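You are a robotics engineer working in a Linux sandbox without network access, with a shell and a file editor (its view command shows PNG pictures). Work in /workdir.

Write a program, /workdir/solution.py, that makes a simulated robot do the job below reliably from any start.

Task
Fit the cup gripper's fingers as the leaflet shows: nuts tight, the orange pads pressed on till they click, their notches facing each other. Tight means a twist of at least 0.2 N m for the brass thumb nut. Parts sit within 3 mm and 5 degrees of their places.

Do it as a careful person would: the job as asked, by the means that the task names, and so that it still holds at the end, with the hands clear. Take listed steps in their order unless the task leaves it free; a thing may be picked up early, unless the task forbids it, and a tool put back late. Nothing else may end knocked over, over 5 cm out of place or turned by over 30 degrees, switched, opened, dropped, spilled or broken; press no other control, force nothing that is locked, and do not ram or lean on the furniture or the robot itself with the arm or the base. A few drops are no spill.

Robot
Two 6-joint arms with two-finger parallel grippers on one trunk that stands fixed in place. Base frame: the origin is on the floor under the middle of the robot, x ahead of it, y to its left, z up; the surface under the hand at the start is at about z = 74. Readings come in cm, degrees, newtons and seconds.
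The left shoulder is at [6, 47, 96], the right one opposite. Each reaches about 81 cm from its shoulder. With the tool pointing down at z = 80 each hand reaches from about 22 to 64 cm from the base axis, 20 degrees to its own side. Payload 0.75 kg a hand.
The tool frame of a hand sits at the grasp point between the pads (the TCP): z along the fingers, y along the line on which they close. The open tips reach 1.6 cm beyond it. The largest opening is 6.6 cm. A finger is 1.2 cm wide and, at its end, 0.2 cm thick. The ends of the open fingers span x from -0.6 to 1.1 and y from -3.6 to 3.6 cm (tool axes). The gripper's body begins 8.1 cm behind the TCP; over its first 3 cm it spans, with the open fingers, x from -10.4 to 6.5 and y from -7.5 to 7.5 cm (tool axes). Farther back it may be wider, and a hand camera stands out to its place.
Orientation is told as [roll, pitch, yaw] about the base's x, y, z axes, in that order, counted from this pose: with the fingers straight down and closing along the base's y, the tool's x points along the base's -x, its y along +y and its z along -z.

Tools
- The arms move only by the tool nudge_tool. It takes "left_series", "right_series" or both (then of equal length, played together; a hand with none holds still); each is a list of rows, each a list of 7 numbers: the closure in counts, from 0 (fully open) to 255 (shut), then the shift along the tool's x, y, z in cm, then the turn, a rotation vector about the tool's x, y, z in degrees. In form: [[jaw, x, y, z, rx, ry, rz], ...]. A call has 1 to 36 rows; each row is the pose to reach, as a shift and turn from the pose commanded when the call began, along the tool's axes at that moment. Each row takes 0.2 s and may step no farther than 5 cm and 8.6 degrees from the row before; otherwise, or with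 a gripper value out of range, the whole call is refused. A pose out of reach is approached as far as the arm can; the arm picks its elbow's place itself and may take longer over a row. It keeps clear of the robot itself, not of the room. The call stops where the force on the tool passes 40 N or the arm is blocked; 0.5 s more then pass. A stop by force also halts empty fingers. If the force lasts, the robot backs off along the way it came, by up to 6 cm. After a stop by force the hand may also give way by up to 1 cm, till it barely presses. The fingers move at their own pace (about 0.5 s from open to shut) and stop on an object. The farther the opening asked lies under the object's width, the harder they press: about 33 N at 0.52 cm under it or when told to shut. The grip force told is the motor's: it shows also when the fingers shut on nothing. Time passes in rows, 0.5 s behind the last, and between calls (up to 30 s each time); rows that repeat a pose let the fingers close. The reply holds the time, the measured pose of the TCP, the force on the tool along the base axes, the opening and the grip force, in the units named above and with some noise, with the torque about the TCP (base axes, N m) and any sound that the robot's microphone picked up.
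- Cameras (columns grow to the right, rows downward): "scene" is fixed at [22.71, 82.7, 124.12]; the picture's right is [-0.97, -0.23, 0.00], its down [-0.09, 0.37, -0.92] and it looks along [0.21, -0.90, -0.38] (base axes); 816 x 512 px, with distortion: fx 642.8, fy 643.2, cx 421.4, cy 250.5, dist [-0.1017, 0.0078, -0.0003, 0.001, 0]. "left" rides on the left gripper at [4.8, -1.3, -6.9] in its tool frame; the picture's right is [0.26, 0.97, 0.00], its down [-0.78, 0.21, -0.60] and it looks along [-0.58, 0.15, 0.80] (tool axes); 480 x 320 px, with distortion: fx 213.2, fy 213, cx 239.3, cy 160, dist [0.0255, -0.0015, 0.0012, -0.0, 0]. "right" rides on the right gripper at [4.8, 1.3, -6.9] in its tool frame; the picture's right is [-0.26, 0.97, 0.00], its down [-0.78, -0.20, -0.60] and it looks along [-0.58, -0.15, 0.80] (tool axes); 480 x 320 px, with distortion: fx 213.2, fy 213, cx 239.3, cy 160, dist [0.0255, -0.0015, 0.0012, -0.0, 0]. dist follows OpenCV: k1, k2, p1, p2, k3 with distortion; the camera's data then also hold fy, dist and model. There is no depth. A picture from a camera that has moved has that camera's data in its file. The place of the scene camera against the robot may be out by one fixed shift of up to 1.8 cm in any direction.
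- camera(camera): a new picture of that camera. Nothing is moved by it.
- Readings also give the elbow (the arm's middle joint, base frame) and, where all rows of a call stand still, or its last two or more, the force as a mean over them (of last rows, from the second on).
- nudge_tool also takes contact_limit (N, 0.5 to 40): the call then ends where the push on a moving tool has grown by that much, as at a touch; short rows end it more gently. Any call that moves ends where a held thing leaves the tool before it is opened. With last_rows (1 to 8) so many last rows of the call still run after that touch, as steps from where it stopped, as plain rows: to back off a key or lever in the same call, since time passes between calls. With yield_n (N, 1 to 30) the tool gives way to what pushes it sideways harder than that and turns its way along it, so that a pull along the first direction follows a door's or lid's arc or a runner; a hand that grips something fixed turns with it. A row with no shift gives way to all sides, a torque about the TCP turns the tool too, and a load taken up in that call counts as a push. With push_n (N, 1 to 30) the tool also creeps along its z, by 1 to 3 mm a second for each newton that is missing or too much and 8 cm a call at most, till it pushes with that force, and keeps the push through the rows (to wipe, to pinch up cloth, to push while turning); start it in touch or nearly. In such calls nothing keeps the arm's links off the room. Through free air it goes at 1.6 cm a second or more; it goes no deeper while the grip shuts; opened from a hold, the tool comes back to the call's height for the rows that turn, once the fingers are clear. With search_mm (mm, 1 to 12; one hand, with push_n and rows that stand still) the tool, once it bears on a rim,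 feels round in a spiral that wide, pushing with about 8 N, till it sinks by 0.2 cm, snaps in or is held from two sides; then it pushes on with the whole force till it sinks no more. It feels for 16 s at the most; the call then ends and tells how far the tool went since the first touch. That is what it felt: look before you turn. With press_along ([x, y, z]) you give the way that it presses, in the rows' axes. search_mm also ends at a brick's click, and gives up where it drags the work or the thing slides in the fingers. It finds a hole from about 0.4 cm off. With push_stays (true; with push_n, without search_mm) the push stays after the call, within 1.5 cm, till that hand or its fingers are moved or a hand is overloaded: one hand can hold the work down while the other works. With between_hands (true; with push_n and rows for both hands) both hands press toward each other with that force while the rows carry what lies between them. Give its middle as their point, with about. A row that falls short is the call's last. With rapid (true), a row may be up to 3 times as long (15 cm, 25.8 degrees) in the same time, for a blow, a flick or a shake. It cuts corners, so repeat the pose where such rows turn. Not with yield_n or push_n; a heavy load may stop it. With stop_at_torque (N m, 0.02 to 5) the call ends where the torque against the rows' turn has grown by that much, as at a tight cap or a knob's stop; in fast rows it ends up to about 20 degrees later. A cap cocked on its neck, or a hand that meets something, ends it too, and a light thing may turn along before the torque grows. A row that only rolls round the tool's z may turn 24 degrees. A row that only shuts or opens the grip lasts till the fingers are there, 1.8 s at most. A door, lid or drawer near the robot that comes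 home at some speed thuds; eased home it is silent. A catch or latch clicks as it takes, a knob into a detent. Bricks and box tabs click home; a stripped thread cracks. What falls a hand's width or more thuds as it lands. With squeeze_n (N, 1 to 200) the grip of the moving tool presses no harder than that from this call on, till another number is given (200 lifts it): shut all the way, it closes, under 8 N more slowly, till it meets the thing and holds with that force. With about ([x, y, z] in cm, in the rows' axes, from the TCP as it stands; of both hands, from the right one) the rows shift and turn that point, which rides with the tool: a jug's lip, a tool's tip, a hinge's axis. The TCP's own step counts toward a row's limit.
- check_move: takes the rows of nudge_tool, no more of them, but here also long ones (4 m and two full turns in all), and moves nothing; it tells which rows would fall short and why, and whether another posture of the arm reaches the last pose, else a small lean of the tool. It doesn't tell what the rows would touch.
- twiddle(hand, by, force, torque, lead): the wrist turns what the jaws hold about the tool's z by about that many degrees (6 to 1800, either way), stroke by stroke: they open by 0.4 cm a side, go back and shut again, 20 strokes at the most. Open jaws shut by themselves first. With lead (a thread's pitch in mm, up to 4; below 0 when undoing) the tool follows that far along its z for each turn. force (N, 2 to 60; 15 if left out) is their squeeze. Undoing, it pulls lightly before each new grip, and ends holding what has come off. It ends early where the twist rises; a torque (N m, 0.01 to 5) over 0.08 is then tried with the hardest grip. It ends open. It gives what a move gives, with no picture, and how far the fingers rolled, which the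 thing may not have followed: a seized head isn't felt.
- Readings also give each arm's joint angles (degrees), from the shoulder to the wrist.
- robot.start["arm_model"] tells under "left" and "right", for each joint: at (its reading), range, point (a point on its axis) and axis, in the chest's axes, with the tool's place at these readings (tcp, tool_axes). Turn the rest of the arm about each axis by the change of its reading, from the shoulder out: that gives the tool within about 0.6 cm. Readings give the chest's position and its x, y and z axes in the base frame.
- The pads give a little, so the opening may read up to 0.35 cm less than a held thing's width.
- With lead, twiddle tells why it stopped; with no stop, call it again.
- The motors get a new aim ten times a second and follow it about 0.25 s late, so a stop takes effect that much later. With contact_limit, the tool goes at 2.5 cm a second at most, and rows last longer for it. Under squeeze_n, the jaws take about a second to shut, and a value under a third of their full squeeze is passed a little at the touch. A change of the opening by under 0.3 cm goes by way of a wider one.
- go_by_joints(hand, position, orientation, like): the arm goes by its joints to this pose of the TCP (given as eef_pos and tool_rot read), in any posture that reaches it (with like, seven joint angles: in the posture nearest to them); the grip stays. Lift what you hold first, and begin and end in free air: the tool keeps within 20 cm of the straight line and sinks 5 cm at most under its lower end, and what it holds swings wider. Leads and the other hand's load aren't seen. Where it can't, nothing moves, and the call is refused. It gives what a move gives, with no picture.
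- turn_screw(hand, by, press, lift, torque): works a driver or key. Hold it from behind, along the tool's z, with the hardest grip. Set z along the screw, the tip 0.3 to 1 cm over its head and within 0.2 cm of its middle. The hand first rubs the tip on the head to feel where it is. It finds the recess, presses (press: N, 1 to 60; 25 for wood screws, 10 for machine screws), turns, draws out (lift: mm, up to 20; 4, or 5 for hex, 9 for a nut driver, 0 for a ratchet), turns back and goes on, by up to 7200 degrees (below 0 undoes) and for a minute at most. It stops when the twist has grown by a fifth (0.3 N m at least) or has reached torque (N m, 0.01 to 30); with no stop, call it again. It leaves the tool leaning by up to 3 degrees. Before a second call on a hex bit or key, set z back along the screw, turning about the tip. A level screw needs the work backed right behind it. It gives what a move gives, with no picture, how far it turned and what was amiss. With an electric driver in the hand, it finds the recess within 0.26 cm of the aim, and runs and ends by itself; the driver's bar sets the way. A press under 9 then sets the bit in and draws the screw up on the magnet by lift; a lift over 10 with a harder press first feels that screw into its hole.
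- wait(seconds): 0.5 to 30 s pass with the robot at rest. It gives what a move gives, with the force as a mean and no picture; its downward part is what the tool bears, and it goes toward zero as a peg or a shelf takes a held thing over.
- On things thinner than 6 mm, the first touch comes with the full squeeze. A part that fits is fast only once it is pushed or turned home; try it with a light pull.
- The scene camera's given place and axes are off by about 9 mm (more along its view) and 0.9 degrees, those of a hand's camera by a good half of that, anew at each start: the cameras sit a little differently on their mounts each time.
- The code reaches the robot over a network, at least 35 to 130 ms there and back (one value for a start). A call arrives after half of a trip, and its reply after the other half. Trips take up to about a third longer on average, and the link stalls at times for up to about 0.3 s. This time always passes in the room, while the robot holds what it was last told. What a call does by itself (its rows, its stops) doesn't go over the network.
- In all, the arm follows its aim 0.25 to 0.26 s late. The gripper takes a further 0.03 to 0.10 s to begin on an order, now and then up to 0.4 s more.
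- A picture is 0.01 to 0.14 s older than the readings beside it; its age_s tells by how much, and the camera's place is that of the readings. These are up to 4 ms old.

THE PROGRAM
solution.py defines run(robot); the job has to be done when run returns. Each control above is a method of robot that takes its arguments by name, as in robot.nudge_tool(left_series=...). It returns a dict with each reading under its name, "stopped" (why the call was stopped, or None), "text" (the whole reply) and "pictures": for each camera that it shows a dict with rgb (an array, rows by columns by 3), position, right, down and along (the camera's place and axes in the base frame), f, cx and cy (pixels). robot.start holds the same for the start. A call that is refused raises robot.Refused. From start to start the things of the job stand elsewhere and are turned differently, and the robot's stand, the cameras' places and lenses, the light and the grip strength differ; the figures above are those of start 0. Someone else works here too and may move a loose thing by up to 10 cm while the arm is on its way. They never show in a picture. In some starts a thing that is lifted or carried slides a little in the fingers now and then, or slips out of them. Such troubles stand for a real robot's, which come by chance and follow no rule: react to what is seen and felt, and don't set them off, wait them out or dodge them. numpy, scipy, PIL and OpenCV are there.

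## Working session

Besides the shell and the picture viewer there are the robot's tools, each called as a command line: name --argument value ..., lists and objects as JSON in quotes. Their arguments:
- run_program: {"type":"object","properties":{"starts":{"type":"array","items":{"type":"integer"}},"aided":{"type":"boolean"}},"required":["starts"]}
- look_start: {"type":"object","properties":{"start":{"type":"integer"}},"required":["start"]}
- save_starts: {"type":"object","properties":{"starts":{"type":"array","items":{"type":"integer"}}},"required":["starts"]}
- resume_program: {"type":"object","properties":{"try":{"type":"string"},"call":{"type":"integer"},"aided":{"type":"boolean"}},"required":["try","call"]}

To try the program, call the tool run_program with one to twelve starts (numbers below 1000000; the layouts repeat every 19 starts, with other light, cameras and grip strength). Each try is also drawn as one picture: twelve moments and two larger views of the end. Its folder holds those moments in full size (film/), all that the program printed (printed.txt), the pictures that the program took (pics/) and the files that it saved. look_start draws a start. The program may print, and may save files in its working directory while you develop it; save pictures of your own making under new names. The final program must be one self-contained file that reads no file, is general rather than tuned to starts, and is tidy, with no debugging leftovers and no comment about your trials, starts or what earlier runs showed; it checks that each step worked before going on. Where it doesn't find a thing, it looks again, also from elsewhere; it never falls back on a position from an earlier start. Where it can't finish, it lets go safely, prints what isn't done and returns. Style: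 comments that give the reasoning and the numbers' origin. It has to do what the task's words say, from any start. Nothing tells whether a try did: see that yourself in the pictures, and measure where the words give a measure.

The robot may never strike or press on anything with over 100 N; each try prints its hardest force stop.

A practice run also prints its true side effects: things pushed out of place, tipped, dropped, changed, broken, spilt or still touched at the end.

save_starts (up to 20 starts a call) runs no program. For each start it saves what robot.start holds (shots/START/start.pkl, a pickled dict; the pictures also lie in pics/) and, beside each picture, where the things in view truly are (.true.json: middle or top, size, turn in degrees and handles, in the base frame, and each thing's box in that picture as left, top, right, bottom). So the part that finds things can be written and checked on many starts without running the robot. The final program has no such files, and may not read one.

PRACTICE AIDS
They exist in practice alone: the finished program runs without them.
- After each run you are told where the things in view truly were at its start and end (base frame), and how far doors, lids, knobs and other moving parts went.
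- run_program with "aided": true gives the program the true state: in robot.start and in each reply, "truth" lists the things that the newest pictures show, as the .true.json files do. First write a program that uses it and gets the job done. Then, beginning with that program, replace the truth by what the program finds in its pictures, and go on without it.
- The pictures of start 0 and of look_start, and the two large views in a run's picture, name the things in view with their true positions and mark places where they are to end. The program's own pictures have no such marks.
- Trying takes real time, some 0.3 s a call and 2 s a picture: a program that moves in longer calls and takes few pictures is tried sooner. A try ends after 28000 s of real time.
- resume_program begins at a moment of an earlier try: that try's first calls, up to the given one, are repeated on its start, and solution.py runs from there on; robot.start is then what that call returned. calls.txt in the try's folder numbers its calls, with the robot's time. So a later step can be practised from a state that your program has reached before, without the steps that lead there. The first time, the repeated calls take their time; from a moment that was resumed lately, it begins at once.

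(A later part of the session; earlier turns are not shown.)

```bash
cd /workdir; cat src/c_vision.py
```

```text
# ------------------------------------------------------------------------------------- pictures

class Picture:
    """One picture, with the camera's pose as read and, once it is fitted, as it truly was."""

    SLANTS = 8  # edge directions that are told apart

    def __init__(self, camera, data):
        self.camera = camera
        self.rgb = cv2.GaussianBlur(np.array(data["rgb"], np.float32), (0, 0), 0.6)
        self.develop()
        self.size = np.array(self.image.shape[1::-1])
        self.focal = np.array([data["f"], data.get("fy", data["f"])])
        self.centre = np.array([data["cx"], data["cy"]])
        self.distortion = np.array(data.get("dist", np.zeros(5)), float)
        self.read = shift(*data["position"])
        axes = np.array([data["right"], data["down"], data["along"]]).T
        self.read[:3, :3] = Rotation.from_matrix(axes).as_matrix()
        self.pose = self.read
        self.joints = None  # of the arm that carries the camera
        self.robot_parts = []  # (shape, pose in the camera's frame) of what the robot hides

    def develop(self):
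        """Brightness, warmth and yellowness. Steel mirrors the mat and differs from it mostly in the
        ratio of red to green, which shadows and highlights don't change; so that is raised."""
        red, green, blue = cv2.split(self.rgb + 1)
        self.warm, self.yellow = np.log(red / green), np.log(green / blue)
        self.mat = np.median(self.warm[(self.warm < -0.12) & (self.yellow > 0.03)][::7].tolist() + [-0.2])
        warmth = 260 * (red - np.float32(np.exp(self.mat)) * green) / np.maximum(np.maximum(red, green), 70)
        self.image = cv2.merge([0.58 * (red + green + blue), warmth, 0.7 * (red - blue)])
        self.edges = self.edge_maps()

    def project(self, points):
        """Pixels of points given in the camera's frame (OpenCV's lens model)."""
        depth = np.maximum(points[..., 2], 1e-3)
        x, y = (points[..., 0] / depth).clip(-2, 2), (points[..., 1] / depth).clip(-2, 2)
        (k1, k2, p1, p2), r2 = self.distortion[:4], x * x + y * y
        radial = 1 + r2 * (k1 + k2 * r2)
        return np.stack([x * radial + 2 * p1 * x * y + p2 * (r2 + 2 * x * x),
                         y * radial + 2 * p2 * x * y + p1 * (r2 + 2 * y * y)], -1) * self.focal + self.centre

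    def contains(self, pixels):
        return ((pixels > 3) & (pixels < self.size - 4)).all(-1)

    def index(self, pixels):
        whole = (pixels + 0.5).astype(int).clip(0, self.size - 1)
        return whole[..., 1], whole[..., 0]

    def slant(self, across):
        return np.round(np.arctan2(across[..., 1], across[..., 0]) / np.pi * self.SLANTS).astype(int) % self.SLANTS

    def normals(self, points, directions):
        along = unit(self.project(points + 0.01 * directions) - self.project(points))
        return along[..., ::-1] * (1, -1)

    def edge_maps(self):
        """For each direction, how clearly (0 to 1) an edge runs that way; 6 grey levels a pixel give a half."""
        gx, gy = (cv2.Sobel(self.image, -1, dx, 1 - dx, scale=1 / 8) for dx in (1, 0))
        xx, xy, yy = (cv2.transform(a * b, np.ones((1, 3))) for a, b in ((gx, gx), (gx, gy), (gy, gy)))
        angles = np.arange(self.SLANTS) * np.pi / self.SLANTS
        across = np.sqrt(np.abs([xx * c * c + 2 * xy * c * s + yy * s * s for c, s in
                                 zip(np.cos(angles), np.sin(angles))]), dtype=np.float32)
        clear = np.maximum(across - 1.2 * np.roll(across, self.SLANTS // 2, 0) - 1.5, 0)
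        return clear / (clear + 6)

    def widened_edges(self):
        """The edge maps as bytes, widened by 0, 1 and 2 pixels to each side."""
        return np.array([[cv2.dilate(np.uint8(255 * m), np.ones((size, size))) for m in self.edges] for size in (1, 3, 5)])

    def tint(self, kind):
        """Where the picture has the kind's colour. Log ratios red/green and green/blue are -0.2, 0.13
        on the mat, 0.0, 0.06 on steel, 0.2, 1.25 on brass and 0.6, 1.0 on the pads."""
        warm, yellow = self.warm, self.yellow
        if kind == "pad":
            return (warm > 0.42) & (yellow > 0.45)
        if kind == "nut":
            return (warm > 0.0) & (warm < 0.42) & (yellow > 0.55)
        return (warm > self.mat + 0.045) & (warm < 0.2) & (yellow < 0.35)

    def depths(self, blockers):
        """For each pixel, how far the view is free of the (shape, pose in the camera's frame) pairs."""
        grid = np.mgrid[:self.size[1]:4, :self.size[0]:4][::-1].reshape(2, -1).T + 1.5
        lens = np.array([[self.focal[0], 0, self.centre[0]], [0, self.focal[1], self.centre[1]], [0, 0, 1]])
        rays = np.c_[cv2.undistortPoints(grid[:, None].copy(), lens, self.distortion)[:, 0], np.ones(len(grid))]
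        depth = np.full(len(grid), 200.0)
        for shape, pose in blockers:
            back = invert(pose)
            depth = np.minimum(depth, shape.entry(back[:3, 3], rotate(back, rays), 0.1))
        return np.float32(depth).reshape(-(-self.size[1] // 4), -1).repeat(4, 0).repeat(4, 1)

    def nearest_edges(self, pixels, normals, reach, shiny):
        """The way along each normal to the likeliest edge (NaN for none), and that edge's contrast."""
        steps = np.arange(-reach - 1, reach + 1.01, 0.5)
        line = pixels[:, None] + steps[:, None] * normals[:, None]
        profile = sum(cv2.remap(self.image, np.float32(line + k * normals[:, None, ::-1] * (1, -1)), None,
                                cv2.INTER_LINEAR, borderMode=cv2.BORDER_REPLICATE) for k in (-1, 0, 1)) / 3
        change = (profile[:, 2:] - profile[:, :-2]) / np.sqrt(3)
        slope = length(change * (0.35 if shiny else 1, 1, 1))  # highlights make false edges, so colour counts more
        before, here, after, steps = slope[:, :-2], slope[:, 1:-1], slope[:, 2:], steps[2:-2]
        peak = (here >= before) & (here > after) & (length(change[:, 1:-1]) > 2)  # the grain gives up to 2 grey levels
        best = np.arange(len(here)), (peak * np.sqrt(here) * np.exp(-0.5 * (steps / (0.6 * reach)) ** 2)).argmax(1)
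        fine = 0.25 * (before - after)[best] / np.minimum((before - 2 * here + after)[best], -1e-6)
        return np.where(peak[best], steps[best[1]] + fine, np.nan), here[best]


class Fit:
    """A shape fitted to the edges of one picture, starting from an expected pose and its spread."""

    def __init__(self, picture, shape, expected, spread, blockers, seed=0):
        self.picture, self.shape, self.expected, self.blockers = picture, shape, expected, blockers
        self.spread, self.offset, self.shiny = spread, np.zeros(6), shape is SHAPES["dowel"]
        self.count = self.match = self.blur = 0
        self.least = 0.46 if self.shiny else 0.53
        self.sample()
        if self.count >= 8:
            self.blur = np.sqrt(np.einsum("ij,jk,ik->i", self.slopes, spread, self.slopes).mean())
            if self.blur > 1.5:
                self.rough_search(np.random.default_rng(seed))
            for reach in (3.5, 2.5, 2.0):
                if self.sample() >= 8:
                    self.refine(reach)

    @property
    def pose(self):
        return self.expected @ twist(self.offset)

    @property
    def good(self):
        """Right fits match 0.65 to 0.95 of the edges, or less on a dowel, whose sides mirror the table.
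        The wider the search, the more edges match by chance."""
        return self.match > self.least + 0.015 * min(self.blur, 8) and self.surprise < 5

    @property
    def evidence(self):
        """For choosing between poses: the length of the edges found, less that of those missed.
        Edges that fall together in the picture count once."""
        if not self.match:
            return 0
        crowd = np.exp(-0.5 * (length(self.pixels - self.pixels[:, None]) / 2) ** 2).sum(1)
        return ((self.hits - 0.6) / crowd).sum()

    def sample(self):
        """Picks edge points 3 pixels apart that nothing hides, and how the pose moves them."""
        picture, pose = self.picture, self.pose
        points, directions, ids = self.shape.outline(invert(pose)[:3, 3], 3 / picture.focal[0])
        seen = place(pose, points)
        keep = np.flatnonzero(picture.contains(picture.project(seen)))
        for shape, where in self.blockers:
            back = invert(where)
            keep = keep[~shape.hides(back[:3, 3], place(back, seen[keep]), grow=0.08, short=0.3)]
        self.points, self.ids, self.count, self.match = points[keep], ids[keep], len(keep), 0
        self.shares = np.bincount(self.ids)[self.ids] ** -0.6  # long edges alone fit in many places
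        self.pixels = picture.project(seen[keep])
        self.normals = picture.normals(seen[keep], rotate(pose, directions[keep]))
        moved = picture.project(place(pose @ twist(1e-4 * np.eye(6)), self.points))
        self.slopes = ((moved - self.pixels) * self.normals).sum(-1).T / 1e-4
        return self.count

    def rough_search(self, random):
        """Draws poses from the spread and closes in on those whose edges lie on the picture's."""
        picture, shares = self.picture, np.cumsum(self.shares)
        every = np.unique(np.searchsorted(shares, np.linspace(0, shares[-1], 150)))
        points, slants = self.points[every], picture.slant(self.normals[every])
        low = (self.pixels.min(0) - 4 * self.blur - 12).astype(int).clip(0)
        high = (self.pixels.max(0) + 4 * self.blur + 12).astype(int).clip(None, picture.size)
        maps = picture.edges[:, low[1]:high[1], low[0]:high[0]]
        maps = [m - cv2.blur(m, (21, 21)) for m in maps]  # clutter counts for nothing
        spread = 2 * self.spread
        for width in np.geomspace(np.clip(self.blur / 3, 1.2, 4), 1, 4 if self.blur < 5 else 8):
            soft = np.array([cv2.GaussianBlur(m, (0, 0), width) for m in maps])
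            tries = random.multivariate_normal(self.offset, spread, 500 if self.blur < 5 else 2000, check_valid="ignore")
            pixels = picture.project(place(self.expected @ twist(tries), points))
            column, row = np.moveaxis((pixels - low + 0.5).astype(int).clip(0, high - low - 1), -1, 0)
            best = tries[np.argsort(-soft[slants, row, column].sum(1))[:30]]
            self.offset, spread = best[:4].mean(0), 1.3 * np.cov(best.T)

    def refine(self, reach):
        """One robust least-squares step. Shading shifts a whole edge by some 0.35 pixels, so an edge
        counts as two measurements at most; edges that crowd each other are easily mistaken."""
        gaps, contrast = self.picture.nearest_edges(self.pixels, self.normals, reach, self.shiny)
        found, gaps = np.isfinite(gaps), np.nan_to_num(gaps)
        weights = found * contrast / (contrast + 8) / np.maximum(np.bincount(self.ids)[self.ids] / 2, 2) / 0.35 ** 2
        pairs = cKDTree(self.pixels).query_pairs(3.5, output_type="ndarray")
        a, b = pairs.T
        crowded = (self.ids[a] != self.ids[b]) & (abs((self.normals[a] * self.normals[b]).sum(1)) > 0.9)
        weights[pairs[crowded].ravel()] *= 0.2
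        wanted = gaps + self.slopes @ self.offset
        for _ in range(6):
            robust = weights / (1 + ((wanted - self.slopes @ self.offset) / (reach / 4)) ** 2)
            self.information = self.slopes.T @ (self.slopes * robust[:, None])
            self.offset = self.spread @ np.linalg.solve(np.eye(6) + self.information @ self.spread,
                                                        self.slopes.T @ (robust * wanted))
        left = wanted - self.slopes @ self.offset
        self.pull = self.slopes.T @ (robust * left)
        self.surprise = np.sqrt(abs(self.offset @ self.pull))  # in standard deviations of the spread
        self.hits = found & (abs(left) < 1.0)
        self.match = np.average(self.hits, weights=self.shares)


# -------------------------------------------------------------------------------------- the map

class Thing:
    def __init__(self, kind):
        self.kind, self.shape = kind, SHAPES[kind]
        self.holder = None  # the hand that carries it; its pose is then kept in the tool frame
        self.side = None  # the side of the body on which it has been fitted
        self.sight = None  # True or False where the last picture showed it, or showed it missing
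        self.misses = 0  # how many pictures have shown it missing since it was last seen


class Map:
    """Poses of things, cameras and arms in one Kalman filter. Each entry has six error terms.

    A hand camera truly is at base * links(readings + offsets) * sway * mount. Base, offsets and
    mount are fixed for a start. Sway is the little that they leave, and fades as the arm moves.
    """

    SWAY = np.r_[[0.05] * 3, [0.12 * DEG] * 3]

    def __init__(self, start):
        self.frames, self.slots, self.spread, self.things = {}, {}, np.zeros((0, 0)), []
        self.shoulders, self.mounts, self.offsets, self.last_tool = {}, {}, {}, {}
        self.target = None  # the thing that is being fetched or carried
        # The spreads are the task's figures for cameras and readings, taken a little wide.
        self.enter("scene", Picture("scene", start["pictures"]["scene"]).read, [1.2, 1.2, 1.5] + [1.0 * DEG] * 3)
        for hand in ("left", "right"):
            self.shoulders[hand] = shift(*np.add(start["chest position"], start["arm_model"][hand]["point"][1]))
            self.mounts[hand] = invert(tool_reading(start, hand)) @ Picture(hand, start["pictures"][hand]).read
            self.offsets[hand], self.last_tool[hand] = np.zeros(6), np.eye(4)
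            self.enter((hand, "base"), self.shoulders[hand], [0.5] * 3 + [0.3 * DEG] * 3)
            self.enter((hand, "offsets"), None, np.array([1.0, 0.8, 0.8, 3.5, 3.0, 3.5]) * DEG)
            self.enter((hand, "sway"), np.eye(4), self.SWAY)
            self.enter((hand, "mount"), self.mounts[hand], [0.35, 0.35, 0.6] + [0.35 * DEG] * 3)
        self.priors = {key: self.spread[slot, slot].copy() for key, slot in self.slots.items()}

    def enter(self, key, pose, deviations):
        """Sets an entry, unrelated to all others."""
        if key not in self.slots:
            self.slots[key] = slice(len(self.spread), len(self.spread) + 6)
            self.spread = np.pad(self.spread, (0, 6))
        slot = self.slots[key]
        self.frames[key] = pose
        self.spread[slot] = self.spread[:, slot] = 0
        self.spread[slot, slot] = np.diag(np.square(deviations))

    def admit(self, thing, frame, spread):
        """Adds to a thing's spread that of a twist in a frame on it. A round thing's own turn is left out."""
        axes, slot = adjoint(frame), self.slots[thing]
        if thing.kind in ROUND:
            axes[5] = 0
        self.spread[slot, slot] += axes @ spread @ axes.T

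    def loosen(self, thing, slide, rise, tilt, turn):
        """Admits that a thing may have moved: sideways, up, and about level and upright axes."""
        self.admit(thing, invert(self.pose(thing)) @ shift(*self.middle(thing)),
                   np.diag(np.square([slide, slide, rise, tilt, tilt, turn])))

    def loosen_held(self, thing, slide, swing):
        """Admits that a thing may have slid between the fingertips, or swung about the pinch."""
        self.admit(thing, invert(self.frames[thing]) @ shift(TIP_X, 0, PAD_Z),
                   np.diag(np.square([slide, slide / 3, slide, swing / 3, swing, swing / 3])))

    def put(self, thing, pose, *looseness):
        if thing not in self.things:
            self.things.append(thing)
        thing.holder = None
        self.enter(thing, pose, np.zeros(6))
        self.loosen(thing, *looseness)

    def put_in_hand(self, thing, hand, pose, *looseness):
        thing.holder = hand
        self.enter(thing, pose, np.zeros(6))
        self.loosen_held(thing, *looseness)

    def tool(self, hand, joints):
        return self.frames[hand, "base"] @ links(joints + self.offsets[hand])[-1] @ self.frames[hand, "sway"]

    def joints(self, hand, tools):
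        """The joint readings at which the tool truly has these poses."""
        from_base = invert(self.frames[hand, "base"]) @ tools @ invert(self.frames[hand, "sway"])
        return joints_for(from_base) - self.offsets[hand]

    def pose(self, thing):
        return self.last_tool[thing.holder] @ self.frames[thing] if thing.holder else self.frames[thing]

    def middle(self, thing):
        return place(self.pose(thing), [thing.shape.middle])[0]

    def camera(self, picture):
        hand = picture.camera
        return self.frames[hand] if hand == "scene" else self.tool(hand, picture.joints) @ self.frames[hand, "mount"]

    def moved(self, hand, joints):
        """Takes note of an arm's move: its sway is another one after some 15 cm or 40 degrees."""
        way = untwist(invert(self.last_tool[hand]) @ self.tool(hand, joints))
        keep, slot = np.exp(-length(way[:3]) / 15 - length(way[3:]) / (40 * DEG)), self.slots[hand, "sway"]
        self.frames[hand, "sway"] = twist(keep * untwist(self.frames[hand, "sway"]))
        self.spread[slot] *= keep
        self.spread[:, slot] *= keep
        self.spread[slot, slot] += np.diag((1 - keep ** 2) * self.SWAY ** 2)
        self.last_tool[hand] = self.tool(hand, joints)

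    def effect(self, key, pose):
        """The twist that the error terms give an entry which stands at this pose."""
        out = np.zeros((6, len(self.spread)))
        out[:, self.slots[key]] = adjoint(pose)
        return out

    def tool_effect(self, hand, joints):
        base = self.frames[hand, "base"]
        out = self.effect((hand, "base"), base) + self.effect((hand, "sway"), self.tool(hand, joints))
        out[:, self.slots[hand, "offsets"]] = adjoint(base) @ joint_twists(joints + self.offsets[hand])
        return out

    def in_view(self, picture, thing):
        """A thing's pose in a camera's frame (for None, the tool's), and how the error terms move it."""
        hand = picture.camera
        if thing is None or thing.holder == hand:
            mount = self.frames[hand, "mount"]
            pose = np.eye(4) if thing is None else self.frames[thing]
            effect = (0 if thing is None else self.effect(thing, pose)) - self.effect((hand, "mount"), mount)
            return invert(mount) @ pose, adjoint(invert(pose)) @ effect
        camera, pose = self.camera(picture), self.frames[thing]
        effect = self.effect(thing, pose) - self.effect(hand if hand == "scene" else (hand, "mount"), camera)
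        if hand != "scene":
            effect -= self.tool_effect(hand, picture.joints)
        return invert(camera) @ pose, adjoint(invert(pose)) @ effect

    def fit(self, picture, thing, change=np.eye(4)):
        """Fits a thing (for None, the open fingers) where it is expected, or with its frame changed."""
        expected, effect = self.in_view(picture, thing)
        expected, effect = expected @ change, adjoint(invert(change)) @ effect
        spread = effect @ self.spread @ effect.T
        if thing is None:
            return Fit(picture, OPEN_JAWS, expected, spread, [])
        others = [other for other in self.things if other is not thing and other.holder in (None, picture.camera)]
        back = invert(self.camera(picture))
        blockers = picture.robot_parts + [(other.shape, back @ self.pose(other)) for other in others]
        fit = Fit(picture, thing.shape, expected, spread, blockers)
        for seed in range(1, 1 + min(int(fit.blur / 3), 4)):  # a wide search may end in the wrong place
            fit = max(fit, Fit(picture, thing.shape, expected, spread, blockers, seed), key=lambda fit: fit.match)
        return fit

    def absorb(self, fit, thing):
        """The filter's update, made twice over since the first errors are large."""
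        total = np.zeros(len(self.spread))
        for _ in range(2):
            pose, effect = self.in_view(fit.picture, thing)
            gain = self.spread @ effect.T @ np.linalg.inv(np.eye(6) + fit.information @ effect @ self.spread @ effect.T)
            step = gain @ (fit.pull - fit.information @ (untwist(invert(fit.pose) @ pose) - effect @ total)) - total
            total += step
            for key, slot in self.slots.items():
                if self.frames[key] is None:
                    self.offsets[key[0]] = self.offsets[key[0]] + step[slot]
                else:
                    self.frames[key] = self.frames[key] @ twist(step[slot])
        self.spread -= gain @ fit.information @ effect @ self.spread
        self.spread = (self.spread + self.spread.T) / 2
        if fit.picture.joints is not None:
            self.last_tool[fit.picture.camera] = self.tool(fit.picture.camera, fit.picture.joints)

    def study(self, camera, data, opening=None):
        """Fits all that is known to a new picture, large things first, and returns the picture."""
        picture = Picture(camera, data)
        if camera != "scene":
            picture.joints = joints_for(invert(self.shoulders[camera]) @ picture.read @ invert(self.mounts[camera]))
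            self.moved(camera, picture.joints)
            if opening > FULL_OPENING - 0.1:  # the open fingers show where the camera sits on the hand
                fit = self.fit(picture, None)
                if fit.match > 0.6 and fit.surprise < 6:
                    self.absorb(fit, None)
            picture.robot_parts = [(jaws(opening), invert(self.frames[camera, "mount"]))]
        for thing in sorted(self.things, key=lambda thing: list(SHAPES).index(thing.kind)):
            self.check(picture, thing)
        picture.pose = self.camera(picture)
        return picture

    def distrust(self, camera):
        """Gives back half of the first doubt about a camera and its arm, after a fit that misled."""
        for key, prior in self.priors.items():
            if camera in (key, key[0]):
                self.spread[self.slots[key], self.slots[key]] += prior / 4

    def second_thoughts(self, fit, thing):
        """A thing mostly stays as it was, which tells more than one picture can. So a slide, in the
        fingers or on the table, is only admitted where it fits clearly better, and a swing only
        where nothing else fits: along the line of sight a swing is easily imagined."""
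        for slide, swing, enough in ((0.5, 0.5 * DEG, 0.3), (0.6, 15 * DEG, 0.1)):
            if fit.count < 8 or fit.match > fit.least + enough:
                break
            before = self.spread.copy()
            if thing.holder:
                self.loosen_held(thing, slide, swing)
            else:
                self.loosen(thing, slide, 0, 0, swing)
            wider = self.fit(fit.picture, thing)
            if wider.good and wider.match > fit.match + 0.2:
                fit = wider
            else:
                self.spread = before
        return fit

    def check(self, picture, thing):
        """Takes a thing's fit if it is good; a poor one in plain view means that the thing is gone."""
        thing.sight = None
        if thing.holder not in (None, picture.camera):
            return
        fit = self.fit(picture, thing)
        if thing.kind == "body" and fit.count > 100 and not fit.good:  # it is bolted down: the fault is ours
            self.distrust(picture.camera)
            fit = self.fit(picture, thing)
        if thing is self.target:
            fit = self.second_thoughts(fit, thing)
        if fit.count < 8 or fit.blur > fit.count / 3 and not thing.holder:
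            return  # too little shows to be told from its surroundings
        if fit.good:
            self.absorb(fit, thing)
            thing.sight, thing.misses = True, 0
            if thing.kind == "leaflet":  # its print is full of false edges, so it must not sway the calibration
                self.loosen(thing, 0.7, 0.1, 0.2 * DEG, 1 * DEG)
        elif fit.count > 20 and fit.match < 0.75 * fit.least:
            thing.sight, thing.misses = False, thing.misses + 1

    def rethink(self, thing, pictures, margin=0):
        """Turns a thing to a lookalike pose, if one fits better by the margin. Returns whether it did."""
        def evidence(change):
            return sum(self.fit(picture, thing, change).evidence for picture in pictures)

        self.loosen(thing, 0.1, 0.02, 0.1 * DEG, 1 * DEG)
        change = max(invert(self.pose(thing)) @ lookalikes(thing.kind, self.pose(thing)), key=evidence)
        if better := evidence(change) > max(evidence(np.eye(4)), 0) + margin + 1e-3:
            self.put(thing, self.pose(thing) @ change, 0.2, 0.05, 0.5 * DEG, 3 * DEG)
        return better
```

```bash
cd /workdir; cat src/d_search.py src/e_arm.py
```

```text
# ------------------------------------------------------------------------- searching in pictures

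@functools.lru_cache(None)
def aspect(kind, bearing, elevation):
    """48 edge points and directions of a kind as seen from one side, given in steps of 15 degrees."""
    shape = SHAPES[kind]
    way = (spin(Z, bearing * 15 * DEG) @ spin(Y, -elevation * 15 * DEG))[:3, 0]
    points, directions, _ = shape.outline(shape.middle + way * (25 + 2 * shape.radius), shape.radius / 1500)
    chosen = np.linspace(0, len(points) - 1, 48).astype(int)
    return np.stack([points[chosen], directions[chosen]])


class Search:
    """Scores poses of one kind by colour and edges in several pictures at once. What is printed on
    the leaflet, or lines up by chance, fails in the views from other sides."""

    def __init__(self, kind, pictures, known):
        self.kind, self.known, self.views = kind, known, []
        for picture in pictures:
            back = invert(picture.pose)
            depth = picture.depths(picture.robot_parts + [(shape, back @ pose) for shape, pose in known])
            if kind != "body":  # broad dark patches are the robot
                dark = np.uint8(picture.rgb.max(2) < 60)
                depth[cv2.morphologyEx(dark, cv2.MORPH_OPEN, np.ones((15, 15))) > 0] = 0
            for shape, pose in known:  # their edges are spoken for
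                pixels = picture.project(place(back @ pose, shape.outline(invert(back @ pose)[:3, 3], 0.004)[0]))
                for step in itertools.product((-1, 0, 1), repeat=2):
                    depth[picture.index(pixels + step)] = 0
            self.views.append((picture, back, depth, picture.tint(kind)))

    @staticmethod
    def sights(picture, depth, points):
        """Pixel indices of points, and their weights: none if hidden, less if small in the picture."""
        pixels = picture.project(points)
        at = picture.index(pixels)
        seen = picture.contains(pixels) & (points[..., 2] > 1) & (points[..., 2] < depth[at])
        return at, seen * np.minimum(picture.focal[0] / 7 / np.maximum(points[..., 2], 1), 1)

    def colour(self, poses, cores):
        total, weight = 0, 0.15 * len(cores)
        for picture, back, depth, tint in self.views:
            at, seen = self.sights(picture, depth, place(back @ poses, cores))
            total, weight = total + (tint[at] * seen).sum(1), weight + seen.sum(1)
        return total / weight

    def edges(self, poses, slack):
        """The clearness of the edges, each of which may lie slack pixels off. It is the geometric
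        mean over six stretches of the outline, so that one strong edge of something else won't do."""
        total, weight = 0, 0.5  # half a view's worth of doubt
        for picture, back, depth, _ in self.views:
            seen_as = back @ poses
            eye = unit(invert(seen_as)[:, :3, 3] - SHAPES[self.kind].middle)
            sides = np.round(np.c_[np.arctan2(eye[:, 1], eye[:, 0]), np.arcsin(eye[:, 2])] / (15 * DEG)).astype(int)
            _, first, which = np.unique(sides @ (100, 1), return_index=True, return_inverse=True)
            table = np.array([aspect(self.kind, *sides[i].tolist()) for i in first])[which]
            points = place(seen_as, table[:, 0])
            at, seen = self.sights(picture, depth, points)
            clear = picture.widened_edges[slack][(picture.slant(picture.normals(points, rotate(seen_as, table[:, 1]))), *at)]
            sums, counts = ((v * seen).reshape(-1, 6, 8).sum(2) for v in (clear / 255, 1))
            merit = np.exp(np.log((sums + 0.2) / (counts + 1) + 0.02).mean(1))
            total, weight = total + merit * seen.mean(1), weight + seen.mean(1)
        return total / weight

    def best(self, spots, rest, turns):
        """The best score and pose of a kind lying one way on any of the spots, with any of the turns."""
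        cores, random = CORES[self.kind], np.random.default_rng(0)
        plain = self.kind in ROUND and rest[2, 2] > 0.9

        def poses(tries):
            return shift(*tries[:, :3].T) @ spin(Z, tries[:, 3]) @ rest

        def top(tries, measure, count, share=0.0):
            """The best tries, as far as they have a share of the highest score."""
            scores = np.concatenate([measure(poses(tries[i:i + 20000])) for i in range(0, len(tries), 20000)])
            order = np.argsort(-scores)[:count]
            return tries[order[scores[order] >= share * scores.max()] if share else order], scores.max()

        def merit(slack, strict=True):
            def measure(poses):
                edges = self.edges(poses, slack)
                if strict and self.kind == "dowel":  # a strip that looks like a dowel goes on beyond its ends
                    edges -= 0.8 * np.maximum(*[self.edges(poses @ shift(z=way), slack) for way in (-4, 4)])
                return edges * self.colour(poses, cores) * self.free(poses)
            return measure

        tries, score = top(np.c_[spots, np.zeros(len(spots))], lambda poses: self.colour(poses, cores[:1]), 4000, 0.5)
        if score < 0.3:
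            return 0.0, None
        if not plain:
            tries = np.c_[tries[:, :3].repeat(len(turns), 0), np.tile(turns, len(tries))]
        tries, _ = top(tries, lambda poses: self.colour(poses, cores), 100000 // len(self.views), 0.7)
        tries, _ = top(tries, merit(2, strict=False), 1500)
        tries, score = top(tries, merit(2), 30)
        for slack, step, count in ((1, 0.3, 10), (0, 0.15, 4), (0, 0.06, 1)):
            jitter = random.normal(0, step, (1200 // len(tries), len(tries), 4)) * (1, 1, 0, 0 if plain else 0.25)
            tries, score = top(np.vstack([tries, *(tries + jitter)]), merit(slack), count)
        return score, poses(tries)[0]

    def free(self, poses):
        """Whether the poses leave the known things their room; the cores lie about 0.6 cm deep."""
        cores = place(poses, CORES[self.kind])
        return np.all([shape.distance(place(invert(pose), cores)).min(1) > 0.45 for shape, pose in self.known], axis=0)
# -------------------------------------------------------------------------------- moving an arm

class Trouble(Exception):
    """A step did not work out; the caller looks again and tries anew."""


def resample(path, stride, turn):
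    """The joint path without its first point, cut into steps of the tool no longer than given."""
    steps = untwist(invert(links(path[:-1])[-1]) @ links(path[1:])[-1])
    counts = np.ceil(np.max([length(steps[:, :3]) / stride, length(steps[:, 3:]) / turn,
                             abs(np.diff(path, axis=0)).max(1) / (1.5 * turn)], axis=0)).clip(1)
    return np.vstack([np.linspace(a, b, int(n) + 1)[1:] for a, b, n in zip(path, path[1:], counts)])


class Arm:
    """Brings the joint readings to wanted values, to about 1 mm at the tool.

    Each joint sags under gravity and only starts when its aim leads by its friction play. Both
    are added to the aims. The robot takes rows relative to its last aim, which it does not tell;
    so that is tracked here, and corrected from where the joints come to rest.
    """

    def __init__(self, robot, hand, shoulder):
        self.robot, self.hand, self.shoulder = robot, hand, shoulder
        self.closure, self.sounds = 0, ""
        self.read(robot.start)
        self.lose_aim()

    def read(self, reply):
        mirror = 1 if self.hand == "right" else np.array([-1, 1, 1, -1, 1, -1])
        joints = np.delete(reply[self.hand + "_joint angles"], 2) * DEG * mirror
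        # The position is told far more finely than the angles, so it has the last word.
        tcp, twists = links(joints)[-1][:3, 3], joint_twists(joints)
        miss = reply[self.hand + "_eef_pos"] - self.shoulder[:3, 3] - tcp
        self.joints = joints + np.linalg.pinv(twists[:3] + np.cross(twists[3:].T, tcp).T) @ miss
        self.opening, self.stopped = reply[self.hand + "_grip_width"], reply.get("stopped")
        self.sounds += str(reply.get("heard", ""))

    @staticmethod
    def yielding(joints):
        """Each joint's sag and play, as identified for this type of arm; the play grows with the load."""
        _, shoulder, elbow, roll, bend, wrist, _ = links(joints)
        upper, fore, hand = rotate(shoulder, UPPER_ARM) / 30, elbow[:3, 2], wrist[:3, 2]
        pitch = shoulder[:3, 1]
        sag = DEG * np.array([0, np.cross(UP, 0.83 * upper + 0.72 * fore) @ pitch,
                              np.cross(UP, 0.44 * fore + 0.21 * hand) @ pitch, np.cross(UP, 0.39 * hand) @ roll[:3, 2],
                              np.cross(UP, 0.44 * hand) @ bend[:3, 1], np.cross(UP, -0.49 * wrist[:3, 0]) @ hand])
        return sag, DEG * np.array([0.22, 0.11, 0.24, 0.09, 0.09, 0.28]) + 0.46 * abs(sag)

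    def lose_aim(self):
        """After the robot has changed its aim by itself, the middle of the play is the best guess."""
        self.aim = self.joints - self.yielding(self.joints)[0]
        self.doubt = np.full(6, (0.7 * DEG) ** 2)

    def send(self, rows, **options):
        rows = [[self.closure, *np.r_[row[:3], row[3:] / DEG].round(4).tolist()] for row in rows]
        try:
            self.read(self.robot.nudge_tool(**{self.hand + "_series": rows}, **options))
        except self.robot.Refused as refusal:
            raise Trouble("a move was refused: %s" % refusal) from None
        if self.stopped:
            self.lose_aim()

    def steer(self, aims, **options):
        """Takes the aim through the given ones, in rows just inside their limits."""
        aims = resample(np.vstack([self.aim, aims]), 4.8, 8.2 * DEG * (3 if options.get("rapid") else 1))
        self.stopped = None
        while len(aims) and not self.stopped:
            rows = untwist(invert(links(self.aim)[-1]) @ links(aims[:36])[-1])
            rows = rows[np.maximum.accumulate(length(rows[:, 3:])) < 155 * DEG]  # rotation vectors wrap at 180
            self.aim, aims = aims[len(rows) - 1], aims[len(rows):]
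            self.send(rows, **options)

    def follow(self, path, stride=3.0, turn=7 * DEG, free=True, **options):
        """Moves through the joint readings of path. Unless the way is free, falling short tells
        nothing about the aim."""
        aims, at, moved = [self.aim], self.joints, np.zeros(6, bool)
        for joints in resample(np.vstack([self.joints, path]), stride, turn):
            sag, play = self.yielding(joints)
            moves = abs(joints - at) > 0.03 * DEG
            aims.append(np.where(moves, joints - sag + np.sign(joints - at) * play, aims[-1]))
            at, moved = np.where(moves, joints, at), moved | moves
        self.steer(aims[1:], **options)
        if free and not self.stopped:  # a joint rests within some 0.13 degrees of where it should
            self.doubt += (0.08 * DEG) ** 2
            gain = moved * self.doubt / (self.doubt + (0.13 * DEG) ** 2)
            self.aim, self.doubt = self.aim + gain * (self.joints - at), (1 - gain) * self.doubt

    def relax(self):
        """Stops pressing, so that the hand doesn't spring forward when it lets go."""
        self.steer(self.joints - self.yielding(self.joints)[0])

    def set_jaws(self, opening):
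        """Opens or shuts to a width. The second row lets the fingers come to rest."""
        self.closure = round(255 * (1 - min(opening / FULL_OPENING, 1)))
        self.send(np.zeros((2, 6)))
```

```bash
cd /workdir; cat src/f_cell.py
```

```text
# --------------------------------------------------------- the work cell: safe moves and looking

HANDS = ("left", "right")
STEPS = ("dowel", "finger", "nut", "pad")  # the leaflet's order, for both sides each
STOCK = {"block": 1, "finger": 2, "pad": 2, "nut": 2, "dowel": 2}  # the easiest to find come first
TRAVEL_GAP = 3.0  # fast rows cut corners by a centimetre or so


def hanging(bearing, lean, roll=0.0):
    """A tool pointing down, its tips swung out by lean towards a bearing, then rolled.
    Unrolled, it closes level and has its camera on the side that it leans away from."""
    return spin(Z, bearing) @ spin(Y, np.pi - lean) @ spin(Z, roll)


# High up before its own shoulder, a hand is out of the other's way.
PARKED = joints_for(shift(31, 0, 19) @ hanging(0, 30 * DEG))


def table_grid(x0, x1, y0, y1, step):
    spots = np.mgrid[x0:x1:step, y0:y1:step].reshape(2, -1).T
    return np.c_[spots, np.full(len(spots), TABLE)]


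class Cell:
    def __init__(self, robot):
        self.robot, self.map = robot, Map(robot.start)
        self.arms = {hand: Arm(robot, hand, self.map.shoulders[hand]) for hand in HANDS}
        self.random = np.random.default_rng(0)
        self.lenses = {hand: Picture(hand, robot.start["pictures"][hand]) for hand in HANDS}
        self.body = Thing("body")
        self.last_seen = {}  # for a kind of which one has gone missing, where it was

    # ---- where things are

    def tool(self, hand):
        return self.map.tool(hand, self.arms[hand].joints)

    def things(self, kind):
        return [thing for thing in self.map.things if thing.kind == kind]

    def loose(self):
        return [thing for thing in self.map.things if thing.kind in STEPS and not thing.side]

    def missing(self):
        return [kind for kind, count in STOCK.items() for _ in range(count - len(self.things(kind)))]

    def forget(self, thing):
        self.last_seen[thing.kind] = self.map.middle(thing)
        self.map.things.remove(thing)

    def held(self, hand):
        return next((thing for thing in self.map.things if thing.holder == hand), None)

    def standing(self, skip=()):
        return [(thing.shape, self.map.pose(thing)) for thing in self.map.things if not thing.holder and thing not in skip]

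    def gaps(self, shape, poses, skip=(), floor=TABLE):
        """How clear a shape is of the floor and of all that stands about, at each of the poses."""
        gaps = [clearance(shape, poses, other, where) for other, where in self.standing(skip)]
        gaps.append(shape.lowest(poses) - floor)
        for room, where in ((STAND, np.eye(4)), (NEIGHBOURS, shift(*self.map.pose(self.body)[:3, 3]))):
            between = invert(where) @ poses
            gaps.append(room.distance(place(between, [shape.middle]))[:, 0] - shape.radius)
            near = gaps[-1] < 4
            gaps[-1][near] = room.distance(place(between[near], shape.wire[::3])).min(1)
        return np.min(gaps, axis=0)

    def hand_gaps(self, hand, tools):
        """Two rows for a travelling hand and its load at the tool poses: how clear they are of the things
        and the other hand, and how far above the height of the loose parts, since those may get moved."""
        tall = sum(bool(finger.side) for finger in self.things("finger")) < 2
        floor = TABLE + (FINGER_TOP - 1 if tall else 2)
        other, shapes = HANDS[hand == "left"], [(PALMS[hand], np.eye(4)), (jaws(self.arms[hand].opening), np.eye(4))]
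        if load := self.held(hand):
            shapes.append((load.shape, self.map.frames[load]))
        gaps = [self.gaps(shape, tools @ pose) for shape, pose in shapes]
        gaps.append(clearance(PALMS[hand], tools, PALMS[other], self.tool(other), 10.0) - 6)
        return np.array([np.min(gaps, axis=0), np.min([shape.lowest(tools @ pose) for shape, pose in shapes], axis=0) - floor])

    # ---- moving

    def drive(self, hand, path, **options):
        """Follows a joint path. Returns True if a torque limit ended it; any other stop is trouble."""
        arm = self.arms[hand]
        arm.follow(path, **options)
        self.map.moved(hand, arm.joints)
        if arm.stopped and "torque grew" not in arm.stopped:
            raise Trouble(arm.stopped)
        if self.held(hand) and arm.opening < EMPTY:
            raise Trouble("the %s has slipped out" % self.held(hand).kind)
        return bool(arm.stopped)

    def way(self, hand, goal):
        """A clear joint path to goal, or None. It is straight if it can be; else the hand rises at
        the ends, straight up or from the shoulder. Failing that, the least cramped one has to do."""
        def rises(end):
            upright = self.map.joints(hand, shift(z=np.array([5, 10])) @ self.map.tool(hand, end))
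            swung = (end + np.outer([6, 12, 20, 30], [0, -DEG, 0, 0, DEG / 2, 0])).clip(JOINT_LOW, JOINT_HIGH)
            return [end, *upright[within_reach(upright)], *swung]

        start, best = self.arms[hand].joints, (1.0, None)
        paths = [np.array([start, first, second, goal]) for first in rises(start) for second in rises(goal)]
        for path in sorted(paths, key=lambda path: length(np.diff(path, axis=0)).sum()):
            path = path[np.r_[True, length(np.diff(path, axis=0)) > 0]]
            tools = self.map.tool(hand, np.vstack([start, resample(path, 2.0, 8 * DEG)]))
            gaps = self.hand_gaps(hand, tools)
            # The ends may be closer to things; from there the gap has to open steadily.
            opens = np.min([gaps[:, [end]] - 0.3 + 0.12 * length(tools[:, :3, 3] - tools[end, :3, 3]) for end in (0, -1)], axis=0)
            lack = (np.minimum(opens, TRAVEL_GAP) - gaps).max()
            if lack <= 0:
                return path[1:]
            if lack < best[0] and (gaps.min(1) > np.minimum(gaps[:, [0, -1]].min(1) - 0.2, 0.8)).all():
                best = lack, path[1:]
        return best[1]

    def travel(self, hand, goal):
        path = self.way(hand, goal)
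        if path is None:
            raise Trouble("no clear way for the %s hand" % hand)
        self.drive(hand, path)

    def go(self, hand, tool):
        self.park(HANDS[hand == "left"])
        self.travel(hand, self.map.joints(hand, tool))

    def trace(self, hand, tools, **options):
        """Moves the tool through poses."""
        path = self.map.joints(hand, tools)
        if not within_reach(path, SLACK).all():
            raise Trouble("out of the %s hand's reach" % hand)
        return self.drive(hand, path, **options)

    def straight(self, hand, target, stride=1.0, **options):
        start = self.tool(hand)
        way = untwist(invert(start) @ target)
        count = int(max(length(way[:3]) / stride, length(way[3:]) / (6 * DEG))) + 1
        self.trace(hand, start @ twist(np.outer(np.arange(1, count + 1) / count, way)), **options)

    def park(self, hand):
        if abs(self.arms[hand].joints - PARKED).max() > 5 * DEG:
            self.travel(hand, PARKED)

    # ---- looking

    def look(self, camera):
        reply = self.robot.camera(camera=camera)
        if camera == "scene":
            return self.map.study(camera, reply["pictures"][camera])
        self.arms[camera].sounds += str(reply.get("heard", ""))
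        return self.map.study(camera, reply["pictures"][camera], self.arms[camera].opening)

    def viewpoints(self, hand, points, nearest, farthest, count=500):
        """Random clear poses from which a hand's camera looks at one of the points, past the
        fingers. Returns their joints and how well (0 to 1) each shows each point."""
        draw, lens, mount = self.random.uniform, self.lenses[hand], self.map.frames[hand, "mount"]
        bearing = draw(-np.pi, np.pi, count)
        tools = hanging(bearing, draw(0, 35 * DEG, count), draw(-np.pi, np.pi, count))
        rays = unit(np.c_[draw(-0.3, 0.3, count), draw(-0.5, -0.15, count), np.ones(count)])
        aimed = place(mount, rays * draw(nearest, farthest, (count, 1)))
        tools[:, :3, 3] = self.random.choice(points, count) - rotate(tools, aimed[:, None])[:, 0]
        tools = tools[within_reach(self.map.joints(hand, tools))]
        tools = tools[self.hand_gaps(hand, tools).min(0) > TRAVEL_GAP] if len(tools) else tools
        depth, shows = lens.depths([(jaws(FULL_OPENING), invert(mount))]), np.zeros((len(tools), len(points)))
        for camera, row in zip(tools @ mount, shows):
            row[:] = Search.sights(lens, depth, place(invert(camera), points))[1]
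            for shape, pose in self.standing():
                if shape.radius > 5:
                    back, seen = invert(pose), np.flatnonzero(row)
                    row[seen] *= ~shape.hides(place(back, camera[None, :3, 3])[0], place(back, points[seen]), short=2.5)
        return self.map.joints(hand, tools), shows

    def survey(self, hand, points, nearest, farthest, most, wanted=None):
        """Yields the pictures that show most of what is still wanted of the points, which lessens.
        A single point is looked at from the side, which tells its height, and then from other sides."""
        wanted = np.ones(len(points)) if wanted is None else wanted
        joints, shows = self.viewpoints(hand, points, nearest, farthest)
        spots, arm = (self.map.tool(hand, joints) @ self.map.frames[hand, "mount"])[:, :3, 3], self.arms[hand]
        if len(points) == 1:
            shows *= np.minimum(length(unit(spots - points)[:, :2]), 0.7)[:, None] + 0.1
        while most and len(joints):
            gains = shows @ wanted / (1 + 0.15 * abs(joints - arm.joints).max(1))
            best = gains.argmax()
            if gains[best] < 0.02 * len(points):
                return
            if self.way(hand, joints[best]) is not None:
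                self.go(hand, self.map.tool(hand, joints[best]))
                if arm.closure:
                    arm.set_jaws(FULL_OPENING)
                yield self.look(hand)
                wanted *= 1 - 0.6 * shows[best]
                most -= 1
                if len(points) == 1:
                    shows *= np.minimum(length(unit(spots - points) - unit(spots[best] - points)), 1)[:, None]
            shows[length(spots - spots[best]) < nearest / 4] = 0  # the next one from elsewhere

    def nearest_first(self, point):
        return sorted(HANDS, key=lambda hand: length(self.map.shoulders[hand][:3, 3] - point))

    def close_looks(self, thing, most):
        middle = self.map.middle(thing)
        return itertools.islice((picture for hand in self.nearest_first(middle)
                                 for picture in self.survey(hand, middle[None], 15, 24, most)), most)

    def confirm(self, thing, times=1):
        """Whether close looks from several sides show a thing where the map has it, so many times."""
        return times in itertools.accumulate(bool(thing.sight) for _ in self.close_looks(thing, times + 2))

    def search(self, kind, pictures, spots, upright=False, skip=()):
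        """The best score and pose of one more thing of a kind. Upright is likeliest, so it wins ties."""
        for picture in pictures:
            picture.pose = self.map.camera(picture)
        search = Search(kind, pictures, self.standing(skip))
        turns = np.arange(-30, 31, 5) if kind == "leaflet" else np.arange(0, 360, 10)  # the leaflet faces the robot
        found = [search.best(spots, rest, turns * DEG) for rest in rests(kind)[:1 if upright else None]]
        return max(((score * (0.9 if i else 1), pose) for i, (score, pose) in enumerate(found)), key=lambda pair: pair[0])

    def add(self, kind, pictures, spots, upright=False, least=0.22):
        """Enters the best find on the map. Right ones score 0.4 or more, and dowels 0.4 times as much."""
        score, pose = self.search(kind, pictures, spots, upright)
        if score < least * (0.4 if kind == "dowel" else 1):
            return None
        thing = Thing(kind)
        self.map.put(thing, pose, 0.3, 0.05, 0.5 * DEG, 4 * DEG)
        return thing

    def find_body(self):
        """Finds the body and the leaflet in the scene picture; failing that, with the hands moved aside."""
        scene = self.map.study("scene", self.robot.start["pictures"]["scene"])
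        for hand in (*HANDS, None):
            _, pose = self.search("body", [scene], table_grid(28, 72, -32, 32, 1.0), upright=True, skip=[self.body])
            if pose is not None:
                self.map.put(self.body, pose, 4.0, 0.0, 0.0, 5 * DEG)
                self.map.check(scene, self.body)
            if self.body.sight:
                break
            if hand is None:
                raise Trouble("the gripper's body is not to be seen")
            self.drive(hand, [PARKED])
            scene = self.look("scene")
        x, y, _ = self.map.middle(self.body)
        _, pose = self.search("leaflet", [scene], table_grid(x + 5, x + 30, y - 22, y + 22, 1.0), upright=True)
        self.map.put(Thing("leaflet"), pose, 2.0, 0.1, 0.3 * DEG, 3 * DEG)
        return scene

    def work_area(self, step, spread=36):
        """Spots on the table round the body, and on the body and the block, that an arm can reach."""
        x, y, _ = self.map.middle(self.body)
        spots, sky = table_grid(x - 30, x + 22, y - spread, y + spread, step), np.array([x, y, 2000.0])
        for thing in self.map.things:
            back = invert(self.map.pose(thing))
            if thing.kind == "leaflet":
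                spots = spots[thing.shape.distance(place(back, spots + 0.6 * UP)) > 0.3]
            elif thing.kind in ("body", "block") or thing.kind == "finger" and thing.side:
                way = thing.shape.entry(place(back, [sky])[0], rotate(back, spots - sky))
                spots = sky + np.minimum(way, 1)[:, None] * (spots - sky)
        return spots[np.min([length(spots - shoulder[:3, 3]) for shoulder in self.map.shoulders.values()], axis=0) < 79]

    def take_stock(self):
        """Has each hand look at the body from two sides, which calibrates it, and then over the table."""
        pictures, area = [self.find_body()], self.work_area(2.0)
        area = area[area[:, 2] < TABLE + 1]
        wanted = np.ones(len(area))
        for hand in HANDS:
            jaw_tops = place(self.map.pose(self.body), [(x, y, JAW_TOP) for x in (-2, 2) for y in (-12, -6, 0, 6, 12)])
            pictures += self.survey(hand, jaw_tops, 18, 26, 2)
            pictures += self.survey(hand, area, 24, 34, 6, wanted)
        spots = self.work_area(0.5)
        for kind in self.missing():
            self.add(kind, pictures, spots[spots[:, 2] < TABLE + 1], upright=kind != "dowel")

    def examine(self, guess, spots):
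        """Searches again round a first guess, in close pictures, and checks the find in new ones.
        What has fallen may lie on any face, or lean on something."""
        pictures, middle = list(self.close_looks(guess, 4)), self.map.middle(guess)
        self.map.things.remove(guess)
        thing = pictures and self.add(guess.kind, pictures, spots[length((spots - middle)[:, :2]) < 6], least=0.12)
        if not thing:
            return False
        self.map.rethink(thing, pictures)
        for _ in range(2):
            if self.confirm(thing, 2):
                return True
            self.map.loosen(thing, 0.3, 0.4, 8 * DEG, 5 * DEG)
        self.map.things.remove(thing)
        return False

    def find(self, kind):
        """Looks for a missing thing: round where it was, then all over the table. Returns whether it is found."""
        near, pictures = self.last_seen.get(kind, self.map.middle(self.body)), []
        for reach, views in ((14, 4), (100, 6))[kind not in self.last_seen:]:
            area, spots = (grid[length((grid - near)[:, :2]) < reach] for grid in (self.work_area(2, 44), self.work_area(0.5, 44)))
            wanted = np.ones(len(area))
            for hand in self.nearest_first(near) if len(area) else ():
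                pictures += self.survey(hand, area, 20, 32, views, wanted)
            for thing in [thing for thing in self.loose() + self.things("block") if thing.misses > 1]:
                self.forget(thing)  # a falling part may have knocked it aside, and lie in its place
            for _ in range(3):
                guess = len(spots) and self.add(kind, pictures, spots, least=0.12)
                if not guess:
                    break
                middle = self.map.middle(guess)
                if self.examine(guess, self.work_area(0.5, 44)):
                    return True
                spots = spots[length((spots - middle)[:, :2]) > 4]
        return False
```

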